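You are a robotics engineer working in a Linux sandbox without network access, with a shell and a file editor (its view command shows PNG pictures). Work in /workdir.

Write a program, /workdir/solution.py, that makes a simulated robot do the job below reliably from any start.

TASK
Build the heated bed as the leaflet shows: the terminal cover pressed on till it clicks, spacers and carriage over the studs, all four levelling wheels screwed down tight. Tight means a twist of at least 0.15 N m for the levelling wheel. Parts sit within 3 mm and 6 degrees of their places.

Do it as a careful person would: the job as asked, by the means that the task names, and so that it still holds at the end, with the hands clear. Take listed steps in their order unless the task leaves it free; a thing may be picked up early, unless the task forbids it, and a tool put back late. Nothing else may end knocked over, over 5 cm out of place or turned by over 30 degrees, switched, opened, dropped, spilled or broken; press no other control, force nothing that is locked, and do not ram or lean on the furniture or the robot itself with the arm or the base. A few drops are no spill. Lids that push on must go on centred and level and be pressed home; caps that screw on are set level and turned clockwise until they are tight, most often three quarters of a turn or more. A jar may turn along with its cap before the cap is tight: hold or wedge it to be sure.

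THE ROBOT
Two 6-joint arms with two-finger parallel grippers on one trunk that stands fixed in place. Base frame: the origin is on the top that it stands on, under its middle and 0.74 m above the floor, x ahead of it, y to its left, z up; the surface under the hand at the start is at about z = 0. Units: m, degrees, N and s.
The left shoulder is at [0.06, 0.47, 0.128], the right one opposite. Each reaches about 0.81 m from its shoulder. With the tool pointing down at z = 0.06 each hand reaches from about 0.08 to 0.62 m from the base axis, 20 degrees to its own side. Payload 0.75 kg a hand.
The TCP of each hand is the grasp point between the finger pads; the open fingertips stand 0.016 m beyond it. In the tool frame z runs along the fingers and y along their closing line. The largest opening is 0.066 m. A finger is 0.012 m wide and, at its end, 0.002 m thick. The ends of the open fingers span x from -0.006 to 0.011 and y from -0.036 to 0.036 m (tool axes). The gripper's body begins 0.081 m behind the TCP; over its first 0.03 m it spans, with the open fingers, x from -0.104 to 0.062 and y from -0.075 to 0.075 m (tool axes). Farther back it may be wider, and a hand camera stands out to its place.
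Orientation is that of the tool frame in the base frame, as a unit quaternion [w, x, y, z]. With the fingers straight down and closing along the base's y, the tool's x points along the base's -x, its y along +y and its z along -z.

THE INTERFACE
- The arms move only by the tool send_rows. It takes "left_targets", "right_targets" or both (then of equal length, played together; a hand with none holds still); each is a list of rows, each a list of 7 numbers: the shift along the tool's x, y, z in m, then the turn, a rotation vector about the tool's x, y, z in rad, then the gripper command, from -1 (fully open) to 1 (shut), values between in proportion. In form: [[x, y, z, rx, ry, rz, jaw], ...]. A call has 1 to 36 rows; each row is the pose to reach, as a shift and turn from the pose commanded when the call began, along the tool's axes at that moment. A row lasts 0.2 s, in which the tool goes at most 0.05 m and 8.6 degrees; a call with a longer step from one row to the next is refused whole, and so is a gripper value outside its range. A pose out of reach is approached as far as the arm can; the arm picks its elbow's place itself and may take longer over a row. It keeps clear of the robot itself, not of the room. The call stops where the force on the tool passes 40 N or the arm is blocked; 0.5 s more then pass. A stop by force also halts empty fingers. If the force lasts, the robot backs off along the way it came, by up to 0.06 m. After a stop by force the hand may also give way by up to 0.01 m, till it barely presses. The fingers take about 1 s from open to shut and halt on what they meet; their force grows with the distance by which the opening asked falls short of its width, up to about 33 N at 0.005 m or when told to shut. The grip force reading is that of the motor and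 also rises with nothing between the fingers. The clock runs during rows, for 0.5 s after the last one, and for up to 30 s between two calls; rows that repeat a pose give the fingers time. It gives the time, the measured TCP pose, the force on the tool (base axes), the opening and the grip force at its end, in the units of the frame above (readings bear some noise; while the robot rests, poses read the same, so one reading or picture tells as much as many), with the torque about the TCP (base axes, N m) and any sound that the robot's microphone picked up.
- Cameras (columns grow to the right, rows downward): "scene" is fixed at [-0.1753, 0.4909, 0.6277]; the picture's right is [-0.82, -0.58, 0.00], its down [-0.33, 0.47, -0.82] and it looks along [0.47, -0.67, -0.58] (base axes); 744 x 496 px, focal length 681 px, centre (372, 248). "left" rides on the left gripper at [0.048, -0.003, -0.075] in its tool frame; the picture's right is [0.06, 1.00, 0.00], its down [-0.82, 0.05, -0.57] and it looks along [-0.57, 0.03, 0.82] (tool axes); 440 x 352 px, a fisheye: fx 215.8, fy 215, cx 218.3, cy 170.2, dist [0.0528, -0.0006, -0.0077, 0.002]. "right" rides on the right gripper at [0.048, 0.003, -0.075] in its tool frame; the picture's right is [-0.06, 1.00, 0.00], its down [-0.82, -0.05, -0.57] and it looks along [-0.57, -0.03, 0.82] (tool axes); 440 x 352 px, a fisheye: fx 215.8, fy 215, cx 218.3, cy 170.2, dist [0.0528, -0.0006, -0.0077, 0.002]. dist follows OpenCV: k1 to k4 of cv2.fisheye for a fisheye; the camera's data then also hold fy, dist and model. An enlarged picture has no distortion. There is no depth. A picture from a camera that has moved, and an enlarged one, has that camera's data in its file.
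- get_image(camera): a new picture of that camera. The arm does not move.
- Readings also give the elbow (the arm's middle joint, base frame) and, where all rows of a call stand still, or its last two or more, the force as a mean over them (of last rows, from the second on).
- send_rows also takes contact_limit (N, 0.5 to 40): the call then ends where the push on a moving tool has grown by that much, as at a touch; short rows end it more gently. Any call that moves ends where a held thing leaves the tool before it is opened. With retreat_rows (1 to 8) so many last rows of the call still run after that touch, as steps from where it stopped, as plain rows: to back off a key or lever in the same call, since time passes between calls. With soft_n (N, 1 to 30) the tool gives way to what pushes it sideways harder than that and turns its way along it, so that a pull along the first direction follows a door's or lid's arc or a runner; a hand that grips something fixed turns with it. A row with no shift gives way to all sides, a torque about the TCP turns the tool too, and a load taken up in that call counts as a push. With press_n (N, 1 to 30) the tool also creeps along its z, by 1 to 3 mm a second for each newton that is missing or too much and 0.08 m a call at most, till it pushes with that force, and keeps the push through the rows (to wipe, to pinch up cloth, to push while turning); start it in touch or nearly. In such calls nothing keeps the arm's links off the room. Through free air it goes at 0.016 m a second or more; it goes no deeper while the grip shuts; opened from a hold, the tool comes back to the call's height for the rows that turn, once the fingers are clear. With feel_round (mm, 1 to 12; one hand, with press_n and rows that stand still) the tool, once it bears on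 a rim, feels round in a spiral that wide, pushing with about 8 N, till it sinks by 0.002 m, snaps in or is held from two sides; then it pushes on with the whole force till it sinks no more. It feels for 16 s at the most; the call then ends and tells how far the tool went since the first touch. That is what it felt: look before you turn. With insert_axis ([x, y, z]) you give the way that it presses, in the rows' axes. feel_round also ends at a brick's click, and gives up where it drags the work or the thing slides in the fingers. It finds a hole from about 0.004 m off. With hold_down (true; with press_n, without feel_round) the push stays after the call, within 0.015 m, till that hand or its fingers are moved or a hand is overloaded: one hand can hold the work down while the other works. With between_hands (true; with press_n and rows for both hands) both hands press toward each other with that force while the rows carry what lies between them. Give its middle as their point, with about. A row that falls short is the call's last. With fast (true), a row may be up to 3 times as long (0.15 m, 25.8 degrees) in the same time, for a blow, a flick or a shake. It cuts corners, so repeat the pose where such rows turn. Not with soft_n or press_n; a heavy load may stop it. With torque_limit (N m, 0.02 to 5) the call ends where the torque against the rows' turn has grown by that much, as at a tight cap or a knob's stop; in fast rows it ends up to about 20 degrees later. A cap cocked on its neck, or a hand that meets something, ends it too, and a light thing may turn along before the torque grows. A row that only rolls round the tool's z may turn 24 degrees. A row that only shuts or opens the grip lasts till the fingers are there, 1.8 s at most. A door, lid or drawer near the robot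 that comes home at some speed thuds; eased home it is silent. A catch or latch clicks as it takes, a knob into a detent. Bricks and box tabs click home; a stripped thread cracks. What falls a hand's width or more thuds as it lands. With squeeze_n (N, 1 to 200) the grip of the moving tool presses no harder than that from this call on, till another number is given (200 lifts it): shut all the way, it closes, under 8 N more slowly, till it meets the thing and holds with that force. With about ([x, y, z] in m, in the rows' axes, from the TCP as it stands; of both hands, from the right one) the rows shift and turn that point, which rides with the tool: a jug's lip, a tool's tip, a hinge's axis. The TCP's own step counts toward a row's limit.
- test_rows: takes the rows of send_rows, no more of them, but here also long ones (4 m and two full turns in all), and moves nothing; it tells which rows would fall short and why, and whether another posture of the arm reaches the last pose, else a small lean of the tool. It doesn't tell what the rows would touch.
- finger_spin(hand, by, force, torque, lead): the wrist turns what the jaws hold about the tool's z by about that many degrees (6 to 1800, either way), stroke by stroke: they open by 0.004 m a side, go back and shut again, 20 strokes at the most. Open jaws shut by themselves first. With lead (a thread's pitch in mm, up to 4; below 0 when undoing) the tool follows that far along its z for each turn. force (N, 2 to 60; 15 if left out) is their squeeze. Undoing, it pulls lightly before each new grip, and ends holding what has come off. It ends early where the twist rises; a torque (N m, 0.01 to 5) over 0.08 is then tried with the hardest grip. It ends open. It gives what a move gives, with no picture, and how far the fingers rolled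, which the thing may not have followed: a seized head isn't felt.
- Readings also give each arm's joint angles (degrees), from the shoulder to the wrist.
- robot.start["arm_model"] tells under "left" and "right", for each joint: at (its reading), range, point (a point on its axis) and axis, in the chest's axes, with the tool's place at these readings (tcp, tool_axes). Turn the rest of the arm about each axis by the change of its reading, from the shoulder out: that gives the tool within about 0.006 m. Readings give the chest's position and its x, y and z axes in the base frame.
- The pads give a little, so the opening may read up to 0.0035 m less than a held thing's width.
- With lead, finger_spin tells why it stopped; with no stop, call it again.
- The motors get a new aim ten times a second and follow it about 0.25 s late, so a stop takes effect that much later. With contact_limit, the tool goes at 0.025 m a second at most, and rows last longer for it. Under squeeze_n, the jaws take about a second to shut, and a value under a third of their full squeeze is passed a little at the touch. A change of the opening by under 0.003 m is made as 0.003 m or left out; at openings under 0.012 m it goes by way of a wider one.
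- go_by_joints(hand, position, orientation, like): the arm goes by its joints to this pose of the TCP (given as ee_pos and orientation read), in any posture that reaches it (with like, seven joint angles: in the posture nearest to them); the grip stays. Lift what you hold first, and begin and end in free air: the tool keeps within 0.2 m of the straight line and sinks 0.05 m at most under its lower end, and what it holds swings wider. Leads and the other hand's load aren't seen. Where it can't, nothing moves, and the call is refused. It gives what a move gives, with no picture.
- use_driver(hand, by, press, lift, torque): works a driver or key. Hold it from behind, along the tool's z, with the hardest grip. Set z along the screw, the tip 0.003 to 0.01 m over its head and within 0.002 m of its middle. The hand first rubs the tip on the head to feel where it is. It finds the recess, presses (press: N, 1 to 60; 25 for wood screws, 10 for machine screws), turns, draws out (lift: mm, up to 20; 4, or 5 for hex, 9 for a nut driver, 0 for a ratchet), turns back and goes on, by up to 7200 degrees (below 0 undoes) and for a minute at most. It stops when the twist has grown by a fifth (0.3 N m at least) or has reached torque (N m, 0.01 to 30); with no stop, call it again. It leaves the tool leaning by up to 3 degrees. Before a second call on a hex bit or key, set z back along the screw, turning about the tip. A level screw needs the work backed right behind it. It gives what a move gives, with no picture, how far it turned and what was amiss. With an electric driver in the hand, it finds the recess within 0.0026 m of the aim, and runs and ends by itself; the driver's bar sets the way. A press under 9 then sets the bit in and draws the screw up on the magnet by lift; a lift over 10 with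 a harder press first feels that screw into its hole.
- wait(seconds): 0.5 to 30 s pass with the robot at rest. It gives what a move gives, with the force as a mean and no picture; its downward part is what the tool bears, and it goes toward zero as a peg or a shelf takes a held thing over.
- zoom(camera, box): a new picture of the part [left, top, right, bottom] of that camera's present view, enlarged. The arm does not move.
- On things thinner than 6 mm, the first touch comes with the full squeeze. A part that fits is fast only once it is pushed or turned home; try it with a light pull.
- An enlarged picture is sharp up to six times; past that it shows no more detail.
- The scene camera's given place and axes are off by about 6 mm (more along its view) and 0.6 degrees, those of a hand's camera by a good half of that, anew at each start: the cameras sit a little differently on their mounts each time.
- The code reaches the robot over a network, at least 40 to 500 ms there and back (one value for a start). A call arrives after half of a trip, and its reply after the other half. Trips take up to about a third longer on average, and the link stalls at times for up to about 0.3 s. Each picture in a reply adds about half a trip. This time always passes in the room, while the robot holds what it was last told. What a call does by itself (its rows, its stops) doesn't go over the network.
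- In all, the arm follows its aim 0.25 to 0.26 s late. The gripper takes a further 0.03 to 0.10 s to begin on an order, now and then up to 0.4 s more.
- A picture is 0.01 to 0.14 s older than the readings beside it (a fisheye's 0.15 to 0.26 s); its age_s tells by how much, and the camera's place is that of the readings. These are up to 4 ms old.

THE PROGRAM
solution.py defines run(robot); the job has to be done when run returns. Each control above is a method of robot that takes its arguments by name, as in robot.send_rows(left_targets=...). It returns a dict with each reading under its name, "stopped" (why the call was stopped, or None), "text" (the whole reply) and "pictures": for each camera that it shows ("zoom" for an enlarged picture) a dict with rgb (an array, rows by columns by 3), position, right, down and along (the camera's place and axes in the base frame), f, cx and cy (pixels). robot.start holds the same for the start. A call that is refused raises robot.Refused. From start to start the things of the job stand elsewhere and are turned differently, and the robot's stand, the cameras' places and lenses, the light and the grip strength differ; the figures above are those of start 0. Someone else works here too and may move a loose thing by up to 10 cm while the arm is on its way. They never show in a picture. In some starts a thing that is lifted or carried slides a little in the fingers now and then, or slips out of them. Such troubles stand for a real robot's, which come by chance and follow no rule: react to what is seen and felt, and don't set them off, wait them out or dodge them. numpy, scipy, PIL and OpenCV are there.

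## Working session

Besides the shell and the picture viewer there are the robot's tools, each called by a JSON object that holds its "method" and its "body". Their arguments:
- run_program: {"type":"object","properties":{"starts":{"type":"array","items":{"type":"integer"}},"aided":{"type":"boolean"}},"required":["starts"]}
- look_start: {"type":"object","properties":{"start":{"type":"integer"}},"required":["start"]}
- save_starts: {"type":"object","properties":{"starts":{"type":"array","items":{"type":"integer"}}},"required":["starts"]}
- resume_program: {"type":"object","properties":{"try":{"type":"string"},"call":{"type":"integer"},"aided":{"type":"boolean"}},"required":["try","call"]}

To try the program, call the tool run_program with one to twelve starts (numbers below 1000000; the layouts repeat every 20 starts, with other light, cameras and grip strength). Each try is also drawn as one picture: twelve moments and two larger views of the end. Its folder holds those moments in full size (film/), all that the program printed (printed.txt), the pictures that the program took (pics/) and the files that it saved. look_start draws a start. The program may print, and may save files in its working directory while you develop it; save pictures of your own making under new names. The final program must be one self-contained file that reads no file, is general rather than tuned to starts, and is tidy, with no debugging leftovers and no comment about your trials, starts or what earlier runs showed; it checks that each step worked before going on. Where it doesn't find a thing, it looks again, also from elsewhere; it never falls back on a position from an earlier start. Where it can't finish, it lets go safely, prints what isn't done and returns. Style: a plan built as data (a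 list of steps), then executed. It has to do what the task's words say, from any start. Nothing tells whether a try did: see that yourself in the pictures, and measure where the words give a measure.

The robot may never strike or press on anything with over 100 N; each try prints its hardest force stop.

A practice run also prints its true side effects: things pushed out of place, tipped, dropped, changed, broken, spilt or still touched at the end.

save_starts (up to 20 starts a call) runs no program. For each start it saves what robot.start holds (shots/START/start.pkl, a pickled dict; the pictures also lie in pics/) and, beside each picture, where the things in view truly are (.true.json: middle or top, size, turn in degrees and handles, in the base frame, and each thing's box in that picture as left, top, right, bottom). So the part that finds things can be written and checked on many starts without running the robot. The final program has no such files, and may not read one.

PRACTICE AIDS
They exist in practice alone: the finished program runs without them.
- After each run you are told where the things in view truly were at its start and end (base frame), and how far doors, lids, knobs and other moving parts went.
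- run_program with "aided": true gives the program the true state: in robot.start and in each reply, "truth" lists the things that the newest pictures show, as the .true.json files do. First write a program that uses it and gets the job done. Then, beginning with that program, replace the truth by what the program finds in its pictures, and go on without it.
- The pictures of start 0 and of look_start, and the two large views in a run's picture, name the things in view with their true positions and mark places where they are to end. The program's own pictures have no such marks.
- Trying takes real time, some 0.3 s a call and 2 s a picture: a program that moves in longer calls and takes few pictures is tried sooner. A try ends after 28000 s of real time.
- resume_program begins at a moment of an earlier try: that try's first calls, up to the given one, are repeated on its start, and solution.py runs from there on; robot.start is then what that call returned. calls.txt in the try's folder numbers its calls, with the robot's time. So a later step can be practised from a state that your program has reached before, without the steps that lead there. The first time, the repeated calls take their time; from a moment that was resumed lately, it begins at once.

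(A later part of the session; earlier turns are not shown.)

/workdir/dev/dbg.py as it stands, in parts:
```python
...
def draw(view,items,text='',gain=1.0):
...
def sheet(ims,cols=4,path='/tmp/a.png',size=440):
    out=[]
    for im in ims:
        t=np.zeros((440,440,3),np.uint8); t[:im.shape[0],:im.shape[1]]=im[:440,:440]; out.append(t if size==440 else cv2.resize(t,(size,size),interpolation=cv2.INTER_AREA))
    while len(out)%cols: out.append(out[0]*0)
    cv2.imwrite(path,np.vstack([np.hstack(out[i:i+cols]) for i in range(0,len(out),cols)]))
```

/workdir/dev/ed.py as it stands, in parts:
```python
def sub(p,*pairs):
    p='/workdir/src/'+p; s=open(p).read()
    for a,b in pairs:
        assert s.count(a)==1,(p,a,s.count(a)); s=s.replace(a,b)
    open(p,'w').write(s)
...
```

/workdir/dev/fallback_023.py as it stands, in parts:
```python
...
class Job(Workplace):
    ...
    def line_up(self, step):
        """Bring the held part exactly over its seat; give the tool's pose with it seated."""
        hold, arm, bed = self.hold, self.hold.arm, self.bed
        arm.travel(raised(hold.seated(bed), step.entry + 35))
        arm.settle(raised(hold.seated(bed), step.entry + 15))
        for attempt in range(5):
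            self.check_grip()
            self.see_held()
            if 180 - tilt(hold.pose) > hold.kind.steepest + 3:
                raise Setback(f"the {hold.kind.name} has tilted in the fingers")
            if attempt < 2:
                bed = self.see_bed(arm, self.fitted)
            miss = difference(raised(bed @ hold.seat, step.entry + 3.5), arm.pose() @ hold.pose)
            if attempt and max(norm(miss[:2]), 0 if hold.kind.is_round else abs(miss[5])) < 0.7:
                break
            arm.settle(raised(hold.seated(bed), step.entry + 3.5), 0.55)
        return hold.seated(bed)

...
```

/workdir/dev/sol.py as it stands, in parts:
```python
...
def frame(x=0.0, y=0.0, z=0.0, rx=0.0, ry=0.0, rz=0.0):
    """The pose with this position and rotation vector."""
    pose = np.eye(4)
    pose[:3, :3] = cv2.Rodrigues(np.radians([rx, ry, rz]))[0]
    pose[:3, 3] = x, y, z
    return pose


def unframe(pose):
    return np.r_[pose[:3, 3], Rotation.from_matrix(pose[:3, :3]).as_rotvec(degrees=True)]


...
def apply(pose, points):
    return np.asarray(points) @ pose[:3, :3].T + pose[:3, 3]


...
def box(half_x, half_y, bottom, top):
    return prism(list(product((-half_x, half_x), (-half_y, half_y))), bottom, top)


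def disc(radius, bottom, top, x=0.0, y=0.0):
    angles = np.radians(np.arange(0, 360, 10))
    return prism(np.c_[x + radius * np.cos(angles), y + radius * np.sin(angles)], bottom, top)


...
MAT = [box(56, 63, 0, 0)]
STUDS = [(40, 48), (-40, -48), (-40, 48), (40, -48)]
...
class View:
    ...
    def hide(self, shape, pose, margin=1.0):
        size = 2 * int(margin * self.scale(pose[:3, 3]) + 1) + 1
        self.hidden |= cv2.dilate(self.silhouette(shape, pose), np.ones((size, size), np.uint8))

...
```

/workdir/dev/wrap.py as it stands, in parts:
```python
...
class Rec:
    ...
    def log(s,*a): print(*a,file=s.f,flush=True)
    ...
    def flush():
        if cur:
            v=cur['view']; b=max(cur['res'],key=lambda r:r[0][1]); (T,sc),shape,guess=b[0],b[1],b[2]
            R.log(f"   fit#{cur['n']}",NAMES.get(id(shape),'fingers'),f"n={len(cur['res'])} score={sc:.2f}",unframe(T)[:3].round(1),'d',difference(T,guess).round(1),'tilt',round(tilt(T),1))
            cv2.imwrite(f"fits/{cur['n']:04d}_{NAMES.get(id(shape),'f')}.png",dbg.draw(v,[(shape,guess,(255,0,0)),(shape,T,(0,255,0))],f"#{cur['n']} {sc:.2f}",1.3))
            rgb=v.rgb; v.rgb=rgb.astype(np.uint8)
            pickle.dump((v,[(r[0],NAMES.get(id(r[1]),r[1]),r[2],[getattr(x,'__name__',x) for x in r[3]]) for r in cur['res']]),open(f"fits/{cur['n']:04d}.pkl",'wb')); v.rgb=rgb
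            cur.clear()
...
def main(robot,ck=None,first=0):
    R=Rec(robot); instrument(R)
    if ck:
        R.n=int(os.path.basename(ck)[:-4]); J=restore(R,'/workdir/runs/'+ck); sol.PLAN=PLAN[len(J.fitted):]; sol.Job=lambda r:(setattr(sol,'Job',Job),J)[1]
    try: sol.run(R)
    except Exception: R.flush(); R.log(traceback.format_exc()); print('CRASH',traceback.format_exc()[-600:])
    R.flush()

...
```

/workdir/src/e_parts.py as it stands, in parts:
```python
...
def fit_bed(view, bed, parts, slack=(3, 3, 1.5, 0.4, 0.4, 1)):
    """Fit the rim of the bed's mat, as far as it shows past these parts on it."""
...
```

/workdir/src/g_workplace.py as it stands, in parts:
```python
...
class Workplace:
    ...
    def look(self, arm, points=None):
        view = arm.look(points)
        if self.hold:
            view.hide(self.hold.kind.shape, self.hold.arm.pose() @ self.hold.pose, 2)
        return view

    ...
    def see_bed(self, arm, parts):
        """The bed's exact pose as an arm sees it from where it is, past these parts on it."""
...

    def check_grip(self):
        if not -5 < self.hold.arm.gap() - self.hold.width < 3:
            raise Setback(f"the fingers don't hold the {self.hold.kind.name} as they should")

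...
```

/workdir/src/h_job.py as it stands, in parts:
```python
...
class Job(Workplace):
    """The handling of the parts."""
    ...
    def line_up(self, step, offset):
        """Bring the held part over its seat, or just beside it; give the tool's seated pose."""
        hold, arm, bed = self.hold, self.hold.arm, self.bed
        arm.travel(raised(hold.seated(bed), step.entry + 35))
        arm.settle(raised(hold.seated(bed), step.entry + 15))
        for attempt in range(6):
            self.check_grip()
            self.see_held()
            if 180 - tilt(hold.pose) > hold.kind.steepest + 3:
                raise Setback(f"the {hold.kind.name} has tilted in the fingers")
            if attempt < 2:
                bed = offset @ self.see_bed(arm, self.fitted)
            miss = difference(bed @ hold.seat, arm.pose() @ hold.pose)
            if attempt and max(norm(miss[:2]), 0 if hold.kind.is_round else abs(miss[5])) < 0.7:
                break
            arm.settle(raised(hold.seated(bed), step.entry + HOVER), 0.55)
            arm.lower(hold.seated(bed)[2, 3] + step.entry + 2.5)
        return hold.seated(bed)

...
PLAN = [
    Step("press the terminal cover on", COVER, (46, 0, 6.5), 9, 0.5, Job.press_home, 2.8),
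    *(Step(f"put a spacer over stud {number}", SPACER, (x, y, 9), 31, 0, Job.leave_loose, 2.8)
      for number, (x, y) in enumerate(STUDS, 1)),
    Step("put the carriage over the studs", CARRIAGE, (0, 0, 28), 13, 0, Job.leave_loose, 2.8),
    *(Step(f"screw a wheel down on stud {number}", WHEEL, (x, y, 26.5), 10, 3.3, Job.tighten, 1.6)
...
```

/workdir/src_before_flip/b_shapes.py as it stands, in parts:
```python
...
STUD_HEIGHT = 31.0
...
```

View /tmp/a.png

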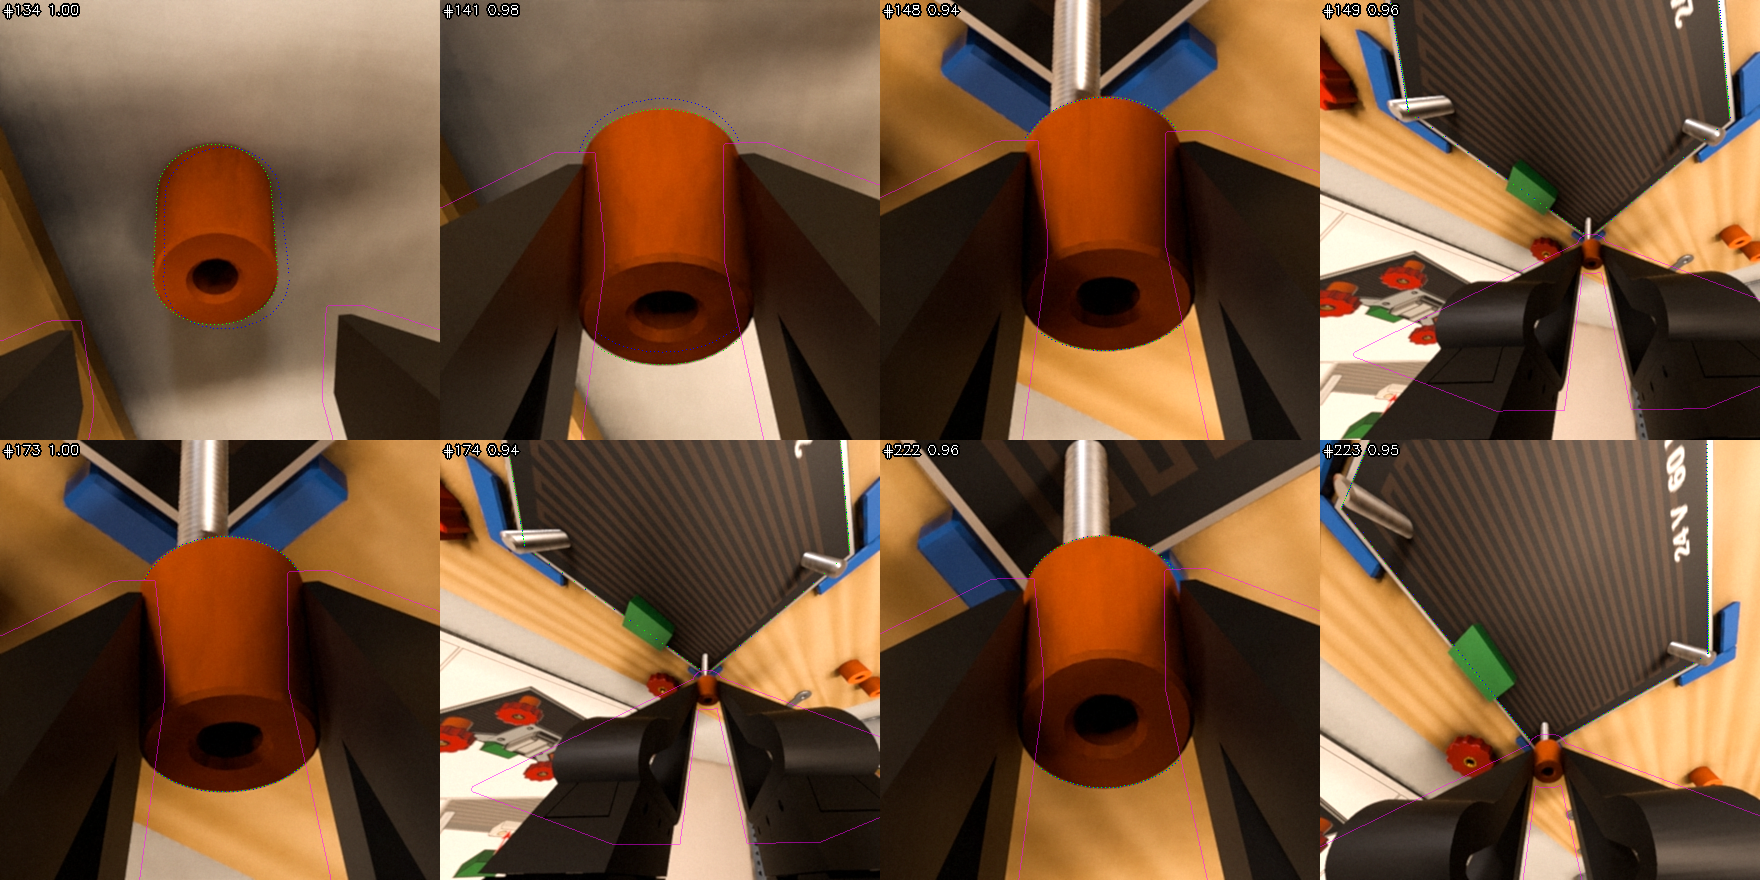

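```bash
cd /workdir && cat src/c_vision.py; cat dev/dbg.py
```

```text
# -------------------------------------------------------------------------------- vision

def redness(rgb):
    return 100 * np.log((rgb[..., 0] + 10) / (rgb[..., 1] + 10))


def shades(rgb):
    return 40 * np.log(rgb + 20)


def darkness(rgb):
    return -rgb.min(axis=2)


class View:
    """A picture with the pose of its camera, and a mask of what stands in the way."""

    def __init__(self, picture, camera):
        self.rgb = picture["rgb"].astype(np.float32)
        self.camera = camera
        self.focal = np.array([picture["f"], picture.get("fy", picture["f"])])
        self.centre = np.array([picture["cx"], picture["cy"]]) - 0.5
        self.lens = picture.get("dist")
        self.hidden = np.zeros(self.rgb.shape[:2], np.uint8)

    def spread(self, angle):
        """How far from the picture's centre, in focal lengths, a ray at this angle lands."""
        if self.lens is None:
            return np.tan(np.minimum(angle, 1.5))
        return angle * np.polyval([*self.lens[::-1], 1], np.minimum(angle, 1.5) ** 2)

    def project(self, points):
        local = (points - self.camera[:3, 3]) @ self.camera[:3, :3]
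        radius = np.hypot(local[..., :1], local[..., 1:2]) + 1e-9
        spread = self.spread(np.arctan2(radius, local[..., 2:]))
        return local[..., :2] / radius * spread * self.focal + self.centre

    def on_plane(self, pixel, height):
        """The point at this height that a pixel shows; None for one near the horizon."""
        offset = (pixel - self.centre) / self.focal
        angles = np.linspace(0, 1.5, 500)
        angle = np.interp(norm(offset), self.spread(angles), angles)
        ray = self.camera[:3, :3] @ np.r_[offset / (norm(offset) + 1e-9) * np.sin(angle),
                                          np.cos(angle)]
        if ray[2] > -0.3:
            return None
        return self.camera[:3, 3] + ray * (height - self.camera[2, 3]) / ray[2]

    def scale(self, point):
        """Pixels per mm at a point."""
        return self.focal[0] / norm(point - self.camera[:3, 3])

    def silhouette(self, shape, pose):
        mask = np.zeros_like(self.hidden)
        for piece in shape:
            hull = cv2.convexHull(np.int32(self.project(apply(pose, piece)) * 4))
            cv2.fillConvexPoly(mask, hull, 255, shift=2)
        return mask

    def hide(self, shape, pose, margin=1.0):
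        size = 2 * int(margin * self.scale(pose[:3, 3]) + 1) + 1
        self.hidden |= cv2.dilate(self.silhouette(shape, pose), np.ones((size, size), np.uint8))

    def shows(self, pixels):
        return sample(255 - self.hidden, pixels[None], cv2.BORDER_CONSTANT)[0] == 255

    def colours(self, points, blur=0.3):
        return sample(cv2.GaussianBlur(self.rgb, (0, 0), blur), self.project(points)[None])[0]

    def overlooks(self, points):
        """Whether the points lie in sight and well below the camera."""
        across = norm((points - self.camera[:3, 3])[:, :2], axis=1)
        return across.max() < 0.9 * self.camera[2, 3] and self.shows(self.project(points)).all()

    def outline(self, shape, pose, spacing=4.0):
        """The visible points of a shape's outline: in its frame, as pixels, and their normals."""
        faceted = len(shape[0]) == 4
        if faceted:
            eye = apply(inv(pose), self.camera[:3, 3])
            shape = [face for face in shape if (0.6 * eye - face[0]) @ face.mean(axis=0) > 0]
        points, normals = [], []
        for piece in shape:
            pixels = self.project(apply(pose, piece))
            hull = cv2.convexHull(np.float32(pixels), returnPoints=False)[:, 0]
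            hull = np.r_[hull, hull[0]]
            sides = np.diff(pixels[hull], axis=0)
            ends = np.r_[0, np.cumsum(norm(sides, axis=1))]
            marks = np.linspace(0, ends[-1], int(min(ends[-1] / spacing, 400)) + 3)[1:-1]
            side = np.searchsorted(ends, marks) - 1
            points.append(np.transpose([np.interp(marks, ends, c) for c in piece[hull].T]))
            normals.append(sides[side, ::-1] * (1, -1) / np.diff(ends)[side, None])
        points, normals = np.vstack(points), np.vstack(normals)
        pixels = self.project(apply(pose, points))
        keep = self.shows(pixels - 2 * normals) & self.shows(pixels + 2 * normals)
        if not faceted:
            keep &= sample(self.silhouette(shape, pose), (pixels + 2 * normals)[None])[0] < 128
        return points[keep], pixels[keep], normals[keep]


def sample(image, pixels, border=cv2.BORDER_REPLICATE):
    return cv2.remap(image, np.float32(pixels), None, cv2.INTER_LINEAR, borderMode=border)


def find_edges(image, pixels, normals, width):
    """The offset and the strength of the likeliest edge along each normal.

    In one channel an edge is a fall from inside to outside; in colour it is any change.
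    """
    step = max(0.5, width / 20)
    count = int(1.5 * width / step) + 4
    offsets = np.arange(-count, count + 1) * step
    across = pixels[:, None] + normals[:, None] * offsets[:, None]
    along = (normals[:, ::-1] * (1, -1))[:, None]
    profile = sum(sample(image, across + along * k) for k in (-1.5, 0, 1.5)) / 3
    slope = gaussian_filter1d(profile, 1.5, axis=1, order=1) / step
    slope = norm(slope, axis=2) if slope.ndim == 3 else -slope
    before, here, after = slope[:, :-2], slope[:, 1:-1], slope[:, 2:]
    merit = here * (here >= before) * (here > after) * np.exp(-(offsets[1:-1] / width) ** 2)
    best = np.arange(len(pixels)), merit.argmax(axis=1)
    before, here, after = before[best], here[best], after[best]
    fine = np.clip((before - after) / np.minimum(before - 2 * here + after, -1e-6) / 2, -1, 1)
    return offsets[1:-1][best[1]] + step * fine, here * (merit[best] > 0)


def fit(view, shape, guess, slack, search, cue, sharpen=True):
    """Fit a shape's outline to a picture; give its pose and the share of it that lies on edges.

    slack is the guess's uncertainty (six values, as for nudged) and search the distance
    within which edges are sought at first.  The cue is high inside the shape.  To sharpen,
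    the last rounds use the plain colours, whose edges are the most exact.
    """
    scale = view.scale(guess[:3, 3])
    cued = cue(view.rgb)
    widths = np.geomspace(max(search * scale, 3), 3, 7)
    rounds = [(cued, width) for width in widths] + [(view.rgb if sharpen else cued, 2.0)] * 2
    prior = np.diag(np.power(slack, -2.0))
    change = np.zeros(6)
    for image, width in rounds:
        points, pixels, normals = view.outline(shape, nudged(guess, change))
        if len(points) < 25:
            return guess, 0.0
        offsets, strength = find_edges(image, pixels, normals, width)
        trust = np.clip(strength / max(np.percentile(strength, 60), 1.5), 0, 1)

        def misses(trial):
            moved = view.project(apply(nudged(guess, trial), points)) - pixels
            return (moved * normals).sum(axis=1) - offsets

        miss = misses(change)
        slopes = np.transpose([misses(change + 0.01 * axis) - miss for axis in np.eye(6)]) / 0.01
        for _ in range(5):
            weight = trust / (1 + (3 * miss / width) ** 2) ** 2 * 400 / len(points) / width ** 2
            normal_matrix = slopes.T @ (slopes * weight[:, None]) + prior
            step = -np.linalg.solve(normal_matrix, slopes.T @ (weight * miss) + prior @ change)
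            change, miss = change + step, miss + slopes @ step
    pose = nudged(guess, change)
    offsets, strength = find_edges(cued, pixels, normals, 5.0)
    return pose, np.mean((abs(offsets) < 1.5 + 0.1 * scale) & (strength > 1.5))


def best_fit(view, shape, guesses, *settings):
    return max((fit(view, shape, guess, *settings) for guess in guesses), key=itemgetter(1))


def edge_directions(image):
    """The direction of the edge at each pixel, as a doubled angle that ignores its sign."""
    gx, gy = (np.atleast_3d(cv2.Sobel(image, cv2.CV_32F, *order)) for order in ((1, 0), (0, 1)))
    field = np.dstack([(gx ** 2 - gy ** 2).sum(axis=2), (2 * gx * gy).sum(axis=2)])
    field /= (gx ** 2 + gy ** 2).sum(axis=2, keepdims=True) + 3
    return cv2.GaussianBlur(field, (0, 0), 1)


def search_flat(view, shape, height):
    """The likeliest poses of a large flat shape, found in the picture as seen from above."""
    cell, reach = 2, 40
    grid = np.moveaxis(np.mgrid[0:620:cell, -420:420:cell], 0, 2)
    top = np.full(grid.shape[:2], height + shape[0][:, 2].max())
    pixels = view.project(np.dstack([grid, top]))
    field = edge_directions(np.log(sample(view.rgb, pixels) + 20))
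    field *= sample(255 - view.hidden, pixels, cv2.BORDER_CONSTANT)[..., None] == 255
    found = []
    for yaw in range(0, 180, 4):
        stencil = np.zeros((2 * reach + 1,) * 2, np.float32)
        for piece in shape:
            corners = np.int32(8 * (turned(piece, yaw)[:, [1, 0]] / cell + reach))
            cv2.fillConvexPoly(stencil, cv2.convexHull(corners), 4, shift=3)
        match = cv2.matchTemplate(field, edge_directions(stencil), cv2.TM_CCORR)
        row, column = np.unravel_index(match.argmax(), match.shape)
        found.append((match.max(), frame(*grid[row + reach, column + reach], height, rz=yaw)))
    return [pose for _, pose in sorted(found, key=itemgetter(0))[-3:]]


import numpy as np, cv2, pickle, sys
sys.path.insert(0,'/workdir/dev')
import sol
from sol import *
np.set_printoptions(precision=2,suppress=True,linewidth=200)
def campose(p): return from_axes(np.array(p['position'])*1e3,[p['right'],p['down'],p['along']])
def toolpose(r,h):
    T=frame(*np.array(r[h+'_ee_pos'])*1e3); T[:3,:3]=Rotation.from_quat(r[h+'_orientation'],scalar_first=True).as_matrix(); return T
def draw(view,items,text='',gain=1.0):
    im=np.clip(view.rgb*gain,0,255).astype(np.uint8)[...,::-1].copy()
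    e=cv2.Canny(view.hidden,50,100)>0; im[e]=(im[e]*.5+np.array([127,0,127])).astype(np.uint8)
    for shape,pose,col in items:
        try:
            for u in view.outline(shape,pose)[1]:
                x,y=int(round(u[0])),int(round(u[1]))
                if 0<=x<im.shape[1] and 0<=y<im.shape[0]: im[y,x]=col
        except Exception: pass
    cv2.putText(im,text,(3,14),0,.45,(0,0,0),3); cv2.putText(im,text,(3,14),0,.45,(255,255,255),1)
    return im
def sheet(ims,cols=4,path='/tmp/a.png',size=440):
    out=[]
    for im in ims:
        t=np.zeros((440,440,3),np.uint8); t[:im.shape[0],:im.shape[1]]=im[:440,:440]; out.append(t if size==440 else cv2.resize(t,(size,size),interpolation=cv2.INTER_AREA))
    while len(out)%cols: out.append(out[0]*0)
    cv2.imwrite(path,np.vstack([np.hstack(out[i:i+cols]) for i in range(0,len(out),cols)]))
```

```bash
cd /workdir && cat src/b_shapes.py; sed -n 1,400p src/e_parts.py | grep -n "def fit_bed" -A32
```

```text
# -------------------------------------------------------------------------------- shapes
# A shape is a list of convex pieces, or of a box's faces.  The bed's origin is the middle of
# its dark mat, with x toward the terminal; a part's is the middle of what the fingers hold.

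MAT_HEIGHT = 13.0
MAT = [box(56, 63, 0, 0)]
STUDS = [(40, 48), (-40, -48), (-40, 48), (40, -48)]
STUD_HEIGHT = 31.0
BOARD = box(125, 270, -MAT_HEIGHT, -3)
FIXTURE = [BOARD, box(58, 65, -3, 0), box(5.5, 10.5, 0, 9) + (46, 0, 0),
           *(box(14, 14, -3, 2) + (1.28 * x, 1.21 * y, 0) for x, y in STUDS),
           *(disc(2.5, 0, STUD_HEIGHT, x, y) for x, y in STUDS)]

TRUNK = [disc(70, 0, 85), disc(30, 0, 400)]   # in the base frame

COVER_BOX = box(9, 14, -6.5, 6.5)
COVER_SHAPE = [COVER_BOX[side * COVER_BOX[:, axis] > 0] for axis in range(3) for side in (1, -1)]
SPACER_SHAPE = [np.r_[disc(7.6, -9, 9), disc(8, -8.6, 8.6)]]
LOBES = np.r_[box(18, 1.2, 0, 0)[:4, :2], box(15.1, 4.05, 0, 0)[:4, :2]]
LOBE_PAIR = np.r_[prism(LOBES, -5, 5), prism(0.972 * LOBES, -5.5, 5.5)]
LOBE = 30   # the angle from one of a wheel's lobes to the next
WHEEL_SHAPE = [turned(LOBE_PAIR, angle) for angle in range(0, 180, LOBE)]
# The carriage's plate is taken as its shiny top face alone, which has the clearest edges.
CARRIAGE_SHAPE = ([box(25.6, 27.8, -7, -7), box(22, 13.5, -7, 4), box(17, 13.5, -10, 7)]
                  + [turned(box(60, 6.2, -7, -7), angle) for angle in (50.2, -50.2)]
                  + [disc(9.25, -7, -7, x, y) for x, y in STUDS])

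FINGER_TIP = np.array([(x, y, 16) for x in (-0.9, 8.9) for y in (-0.15, 1.6)])
FINGER_ROOT = np.array([(x, y, -62) for x in (-28.8, 25.3) for y in (7.6, 34.5)])


def fingers(gap):
    """The two fingers in the tool's frame."""
    finger = np.r_[FINGER_TIP, FINGER_ROOT] + (0, gap / 2, 0)
    return [finger, finger * (1, -1, 1)]


50:def fit_bed(view, bed, parts, slack=(3, 3, 1.5, 0.4, 0.4, 1)):
51-    """Fit the rim of the bed's mat, as far as it shows past these parts on it."""
52-    hand = view.hidden
53-    for searches in ((8, 4), (3,)):
54-        view.hidden = hand.copy()
55-        for part in parts:
56-            view.hide(part.kind.shape, bed @ part.pose, 2)
57-        bed, score = max((fit(view, MAT, bed, slack, search, darkness, False)
58-                          for search in searches), key=itemgetter(1))
59-    view.hidden = hand
60-    return bed, score
61-
62-
63-def find_bed(view, known=None, parts=()):
64-    """The bed's pose if a picture shows enough of it; the pale terminal marks its x."""
65-    guesses = [guess @ frame(rz=turn) for guess in search_flat(view, MAT, MAT_HEIGHT)
66-               for turn in (0, 90)]
67-    if known is not None:
68-        guesses = [known, *(level(guess, known) for guess in guesses
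69-                            if abs(guess[:3, 0] @ known[:3, 0]) > 0.8)]
70-    pose, score = max((fit_bed(view, guess, parts, (5, 5, 10, 3, 3, 4)) for guess in guesses),
71-                      key=itemgetter(1))
72-    corners = view.shows(view.project(apply(pose, MAT[0][:4])))
73-    if score < 0.85 or corners.sum() < (4 if known is None else 3):
74-        return None
75-    if known is None:
76-        terminal = box(2, 8, 9, 9) + (46, 0, 0)
77-        known = max((pose, pose @ frame(rz=180)),
78-                    key=lambda bed: view.colours(apply(bed, terminal)).mean())
79-    return level(pose, known)
80-
81-
82-def fit_carriage(view):
```

```bash
cd /workdir && cat > /tmp/ov.py <<'EOF'
import sys,pickle; sys.path.insert(0,'/workdir/dev')
import dbg; from dbg import *
run=sys.argv[1]; ims=[]
def load(n):
    v,res=pickle.load(open(f'/workdir/runs/{run}/fits/{n:04d}.pkl','rb')); v.rgb=v.rgb.astype(np.float32); return v,res
import json,glob
for a,b in zip(sys.argv[2::2],sys.argv[3::2]):
    va,ra=load(int(a)); vb,rb=load(int(b))
    held=max(ra,key=lambda r:r[0][1])[0][0]; bed=rb[-1][0][0]
    print(a,'cam a',unframe(va.camera),'f',va.focal,'c',va.centre); print(b,'cam b',unframe(vb.camera),'f',vb.focal,'c',vb.centre)
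    ims+= [draw(va,[]),draw(vb,[(MAT,bed,(0,255,0)),([disc(2.5,0,31,x,y) for x,y in STUDS],bed,(0,0,255))])]
    cv2.imwrite(f'/tmp/b{b}.png',cv2.resize(ims[-1],None,fx=3,fy=3,interpolation=cv2.INTER_CUBIC))
sheet(ims)
EOF
python3 /tmp/ov.py 036_start34 148 149 173 174; ls runs/036_start34/pics | sed -n '60,80p'; cat runs/036_start34/pics/$(ls runs/036_start34/pics | grep zoom | grep json | sed -n 20p)
```

```text
148 cam a [ 48.     1.02 -71.57 -26.95 -28.55  90.12] f [1003. 1003.] c [208.3 345.6]
149 cam b [338.1  -60.55 117.8   63.48 126.65  68.03] f [125.8 125.8] c [269.2 269.2]
173 cam a [ 48.     1.02 -71.57 -26.95 -28.55  90.12] f [1003. 1003.] c [208.3 345.6]
174 cam b [341.12 -58.4  116.84  63.7  126.87  67.14] f [123.9 123.9] c [265. 265.]
131_zoom.png
149_zoom.json
149_zoom.png
150_zoom.json
150_zoom.png
155_left.json
155_left.png
156_zoom.json
156_zoom.png
163_zoom.json
163_zoom.png
171_zoom.json
171_zoom.png
174_zoom.json
174_zoom.png
175_zoom.json
175_zoom.png
179_zoom.json
179_zoom.png
180_zoom.json
180_zoom.png
{"position": [0.3529, -0.0573, 0.1365], "right": [0.1122, 0.9936, 0.0099], "down": [0.8342, -0.0996, 0.5422], "along": [0.5398, -0.0525, -0.8401], "f": 870.3, "cx": 194.5, "cy": 420.2, "age_s": 0.213}
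```

View /tmp/b149.png

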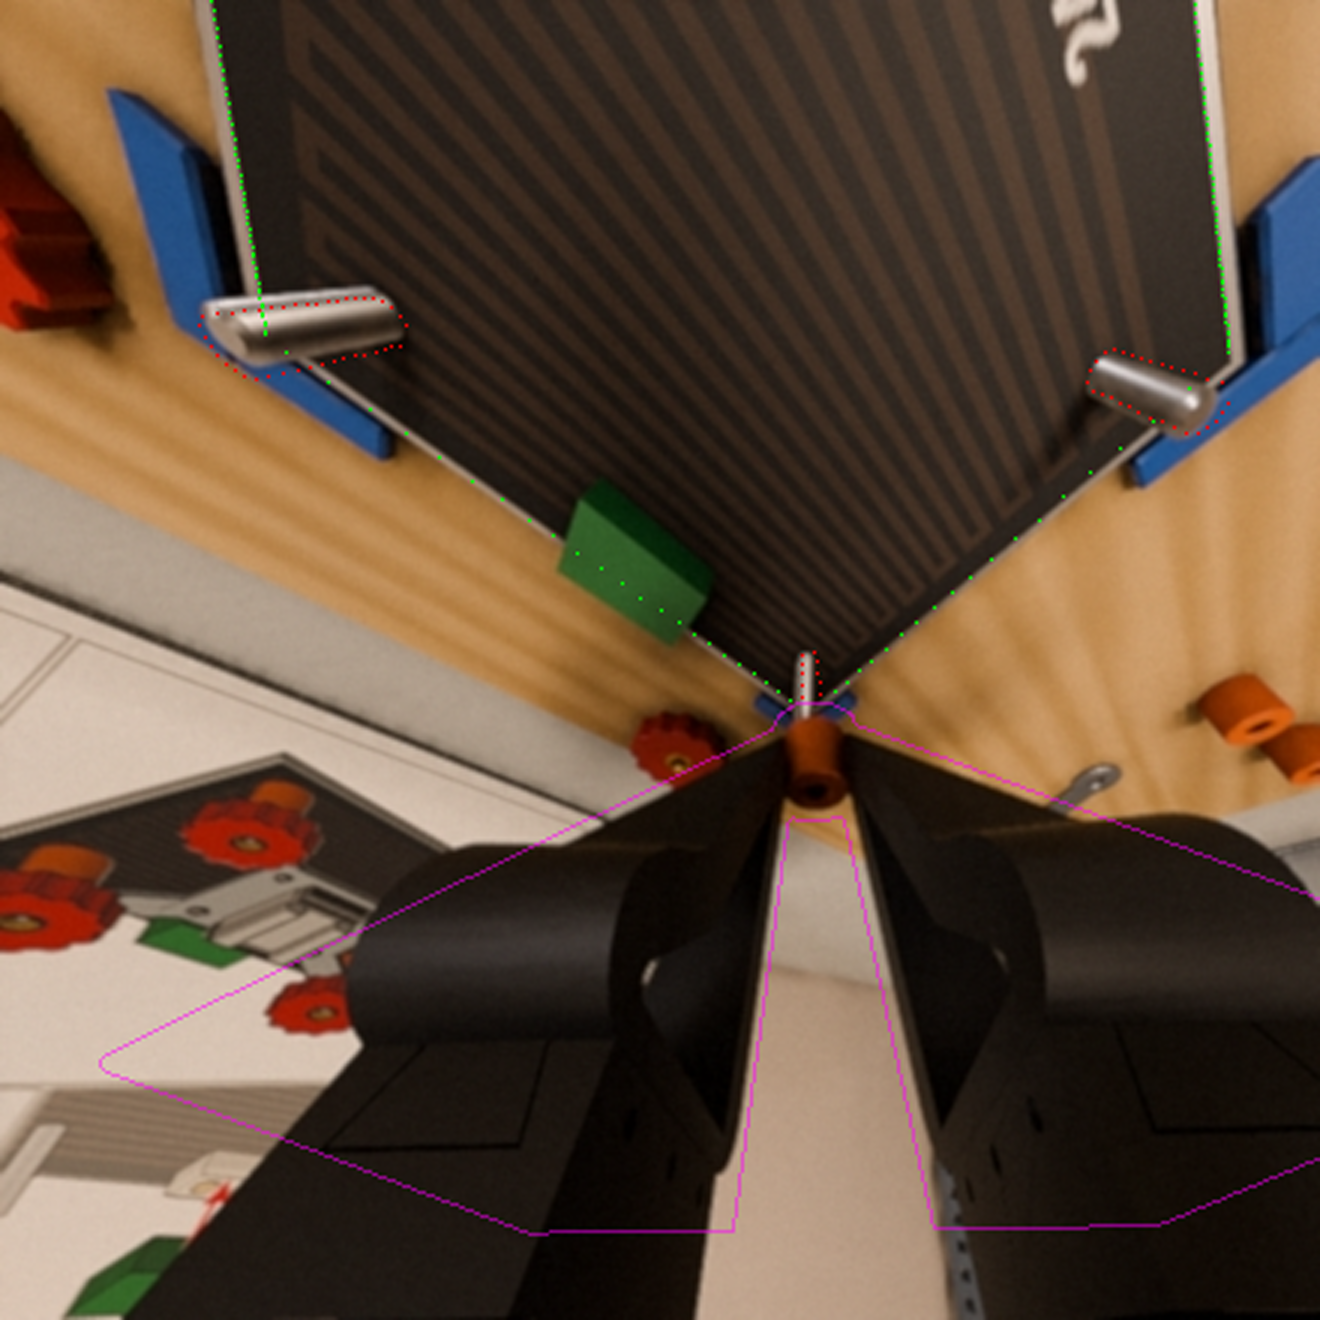

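```bash
cd /workdir && cp -r src src_036 && cp dev/sol.py dev/sol_036.py && cat dev/ed.py && sed -n 1,49p src/e_parts.py && cat src/a_geom.py | sed -n 1,140p
```

```text
def sub(p,*pairs):
    p='/workdir/src/'+p; s=open(p).read()
    for a,b in pairs:
        assert s.count(a)==1,(p,a,s.count(a)); s=s.replace(a,b)
    open(p,'w').write(s)
def between(p,a,b,new):
    """replace from the start of a up to the start of b"""
    p='/workdir/src/'+p; s=open(p).read(); assert s.count(a)==1,(a,s.count(a)); i=s.index(a); j=s.index(b,i+1) if b else len(s)
    open(p,'w').write(s[:i]+new+s[j:])
# --------------------------------------------------------------------------------- parts

@dataclass(eq=False)
class Kind:
    name: str
    count: int
    shape: list
    cue: object      # the measure of colour in which its edges stand out
    half: tuple      # half the size of what the fingers hold
    is_round: bool
    tipped: tuple    # the turns that lay it on a side
    grasp: tuple     # where its middle is held, in the tool's frame
    squeeze: float   # N
    steepest: float  # how far the tool may lean when it puts the part on
    flattest: float = 35.0   # and how far when it takes the part or puts it down


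COVER = Kind("terminal cover", 1, COVER_SHAPE, shades, half=(9, 14, 6.5), is_round=False,
             tipped=(frame(ry=90), frame(rx=90)), grasp=(3, 0, 13), squeeze=40, steepest=24)
SPACER = Kind("spacer", 4, SPACER_SHAPE, redness, half=(8, 8, 9), is_round=True,
              tipped=(frame(ry=90),), grasp=(3, 0, 13), squeeze=12, steepest=24)
CARRIAGE = Kind("carriage", 1, CARRIAGE_SHAPE, shades, half=(22, 13.5, 7), is_round=False,
                tipped=(), grasp=(4, 0, 13), squeeze=40, steepest=30)
WHEEL = Kind("levelling wheel", 4, WHEEL_SHAPE, redness, half=(18, 18, 5.5), is_round=True,
             tipped=(frame(ry=90),), grasp=(0, 0, 13), squeeze=40, steepest=4, flattest=42)


@dataclass(eq=False)
class Part:
    kind: Kind
    pose: np.ndarray

    def corners(self):
        return apply(self.pose, np.vstack(self.kind.shape))

    def surroundings(self, margin):
        """Points that enclose the part with a margin."""
        return (self.corners()[:, None] + box(margin, margin, -margin, margin)).reshape(-1, 3)

    def rested(self, ground):
        return Part(self.kind, raised(self.pose, ground - self.corners()[:, 2].min()))


def level(bed, like):
    """The bed's pose made level and of the right height, facing the same way as another."""
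    about_face = 180 if bed[:3, 0] @ like[:3, 0] < 0 else 0
    return frame(*bed[:2, 3], MAT_HEIGHT, rz=heading(bed) + about_face)


"""Build the heated bed: terminal cover, four spacers, carriage, four levelling wheels.

Everything is measured with the hand cameras, by fitting the outlines of known shapes to
the edges in a picture.  Lengths are in mm and angles in degrees; a pose is a 4x4 matrix.
"""
from contextlib import suppress
from dataclasses import dataclass
from functools import cache
from itertools import chain, product, takewhile
from operator import itemgetter

import cv2
import numpy as np
from numpy.linalg import inv, norm
from scipy.ndimage import gaussian_filter1d
from scipy.optimize import least_squares
from scipy.spatial.transform import Rotation


class Setback(Exception):
    """An attempt failed in a way that another attempt may put right."""


# ------------------------------------------------------------------------------ geometry

def frame(x=0.0, y=0.0, z=0.0, rx=0.0, ry=0.0, rz=0.0):
    """The pose with this position and rotation vector."""
    pose = np.eye(4)
    pose[:3, :3] = cv2.Rodrigues(np.radians([rx, ry, rz]))[0]
    pose[:3, 3] = x, y, z
    return pose


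def unframe(pose):
    return np.r_[pose[:3, 3], Rotation.from_matrix(pose[:3, :3]).as_rotvec(degrees=True)]


def from_axes(position, axes):
    """The pose at a position whose x, y and z are nearest to the three given axes."""
    u, _, vt = np.linalg.svd(np.transpose(axes))
    pose = frame(*position)
    pose[:3, :3] = u @ vt
    return pose


def apply(pose, points):
    return np.asarray(points) @ pose[:3, :3].T + pose[:3, 3]


def raised(pose, height):
    return frame(z=height) @ pose


def nudged(pose, change):
    """The pose shifted and turned about its own origin, along the outer axes."""
    result = frame(0, 0, 0, *change[3:]) @ pose
    result[:3, 3] = pose[:3, 3] + change[:3]
    return result


def difference(pose, other):
    """The change that nudges other onto pose."""
    return np.r_[pose[:3, 3] - other[:3, 3], unframe(pose @ inv(other))[3:]]


def tilt(pose):
    return np.degrees(np.arccos(np.clip(pose[2, 2], -1, 1)))


def heading(pose):
    return np.degrees(np.arctan2(pose[1, 0], pose[0, 0]))


def distance(pose, other):
    """How far apart two poses are as seen from above."""
    return norm(pose[:2, 3] - other[:2, 3])


def prism(outline, bottom, top):
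    return np.array([(x, y, z) for z in (bottom, top) for x, y in outline], float)


def box(half_x, half_y, bottom, top):
    return prism(list(product((-half_x, half_x), (-half_y, half_y))), bottom, top)


def disc(radius, bottom, top, x=0.0, y=0.0):
    angles = np.radians(np.arange(0, 360, 10))
    return prism(np.c_[x + radius * np.cos(angles), y + radius * np.sin(angles)], bottom, top)


def turned(points, angle):
    return apply(frame(rz=angle), points)
```

```bash
cd /workdir && PYTHONPATH=dev python3 - <<'EOF'
from ed import *
sub('b_shapes.py',("""STUD_HEIGHT = 31.0
""","""STUD_HEIGHT = 31.0
STUD_SHAPE = [disc(2.5, 0, STUD_HEIGHT, x, y) for x, y in STUDS]
"""),("""           *(box(14, 14, -3, 2) + (1.28 * x, 1.21 * y, 0) for x, y in STUDS),
           *(disc(2.5, 0, STUD_HEIGHT, x, y) for x, y in STUDS)]""","""           *(box(14, 14, -3, 2) + (1.28 * x, 1.21 * y, 0) for x, y in STUDS), *STUD_SHAPE]"""))
sub('g_workplace.py',("""    def check_grip(self):""",'''    def see_corner(self, arm, bed, stud):
        """The bed's pose made more exact by a close look at the corner beside a stud."""
        view = self.look(arm, apply(bed, box(28, 28, 0, 0) + (*stud, 0)))
        view.hide(STUD_SHAPE, bed)
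        pose, score = fit_bed(view, bed, self.fitted, (1.5, 1.5, 0.05, 0.02, 0.02, 0.05), (3,))
        return pose if score > 0.8 else bed

    def check_grip(self):'''))
sub('e_parts.py',("def fit_bed(view, bed, parts, slack=(3, 3, 1.5, 0.4, 0.4, 1)):","def fit_bed(view, bed, parts, slack=(3, 3, 1.5, 0.4, 0.4, 1), first_searches=(8, 4)):"),("for searches in ((8, 4), (3,)):","for searches in (first_searches, (3,)):"))
sub('h_job.py',("""                bed = offset @ self.see_bed(arm, self.fitted)
""","""                bed = self.see_bed(arm, self.fitted)
                bed = offset @ (self.see_corner(arm, bed, step.seat[:2]) if step.kind.is_round
                                else bed)
"""))
EOF
./build.sh; cat build.sh
cat > dev/driver_truth.py <<'EOF'
import sys; sys.path.insert(0,'/workdir/dev')
from wrap import *
LAST=6
def run(robot):
    sol.PLAN=PLAN[:LAST]
    so=Job.slide_on; sc=Job.see_corner
    def slide_on(self,step,seated):
        R=self.hold.arm.robot; T=R.truth or []
        bed=[t for t in T if t['name']=='heated bed']; key=step.kind.name.split()[-1]
        c=[t for t in T if key in t['name'] and t['centre'][2]>0.028]
        if bed and c:
            c=max(c,key=lambda t:t['centre'][2]); B=frame(*np.array(bed[0]['centre'][:2])*1e3,0,rz=bed[0]['yaw']+90)
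            R.log('  = truth',key,(np.array(c['centre'][:2])*1e3-apply(B,step.seat)[:2]).round(1),'foot',c['foot_top_z'][0],'tilt',c['tilt'],'yaw',c['yaw'],bed[0]['yaw'])
        return so(self,step,seated)
    def see_corner(self,arm,bed,stud):
        r=sc(self,arm,bed,stud); arm.robot.flush(); arm.robot.log('  = corner',(apply(r,(*stud,0))-apply(bed,(*stud,0))).round(2)); return r
    Job.slide_on=slide_on; Job.see_corner=see_corner
    main(robot)
EOF
cp dev/driver_truth.py solution.py; cat dev/lu.py
```

```text
#!/bin/bash
cd /workdir/src; cat [a-z]_*.py > /workdir/dev/sol.py
"""one line per line_up"""
import sys,re,glob,numpy as np
num=lambda s:np.array([float(x) for x in s.split()])
for f in sys.argv[1:]:
    L=open(f).read().split('\n'); lean=side=None; first=None; i=0
    while i<len(L):
        l=L[i]
        m=re.search(r'= plan (\w+) lean (\S+)',l)
        if m: side,lean=m[1],m[2]; first=None
        m=re.search(r'fit#\d+ \w+ n=\d+ score=\S+ \[(.*?)\] d \[(.*?)\] tilt (\S+)',l)
        if m and first is None and i+1<len(L) and '= see_held' in L[i+1]: first=(num(m[1])-num(m[2])[:3],num(m[2]))
        if l.startswith('> line_up'):
            kind=l.split()[-1]; held=[]; st=[]; beds=[]; low=[]; j=i+1; sc=[]
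            while j<len(L) and not L[j].startswith(('> line_up','> let_go','> stroke','**','=====')):
                m=re.search(r'= see_held \[(.*?)\] axis \[(.*?)\]',L[j]);  m and held.append((num(m[1]),num(m[2])))
                m=re.search(r'= settle (\d+)',L[j]); m and st.append(int(m[1]))
                m=re.search(r'mat n=\d+ score=(\S+) \[(.*?)\]',L[j]); m and beds.append(num(m[2]))
                m=re.search(r'= lower (\S+) F (\S+)',L[j]); m and low.append(f'{m[1]}/{m[2]}')
                if '> wiggle' in L[j]: low.append('W')
                j+=1
            if held and beds and first:
                h=held[-1]
                print(f.split('/')[1][:12],kind[:5],side[0],f'{lean:>3}','held',(h[0]-first[0])[[0,2]].round(1),'pitch',round(np.degrees(np.arcsin(h[1][0]))-float(lean),1),'st',st[1:],'bed',(beds[-1]-beds[0])[:2].round(1),'z',beds[-1][2],*low)
        i+=1
```

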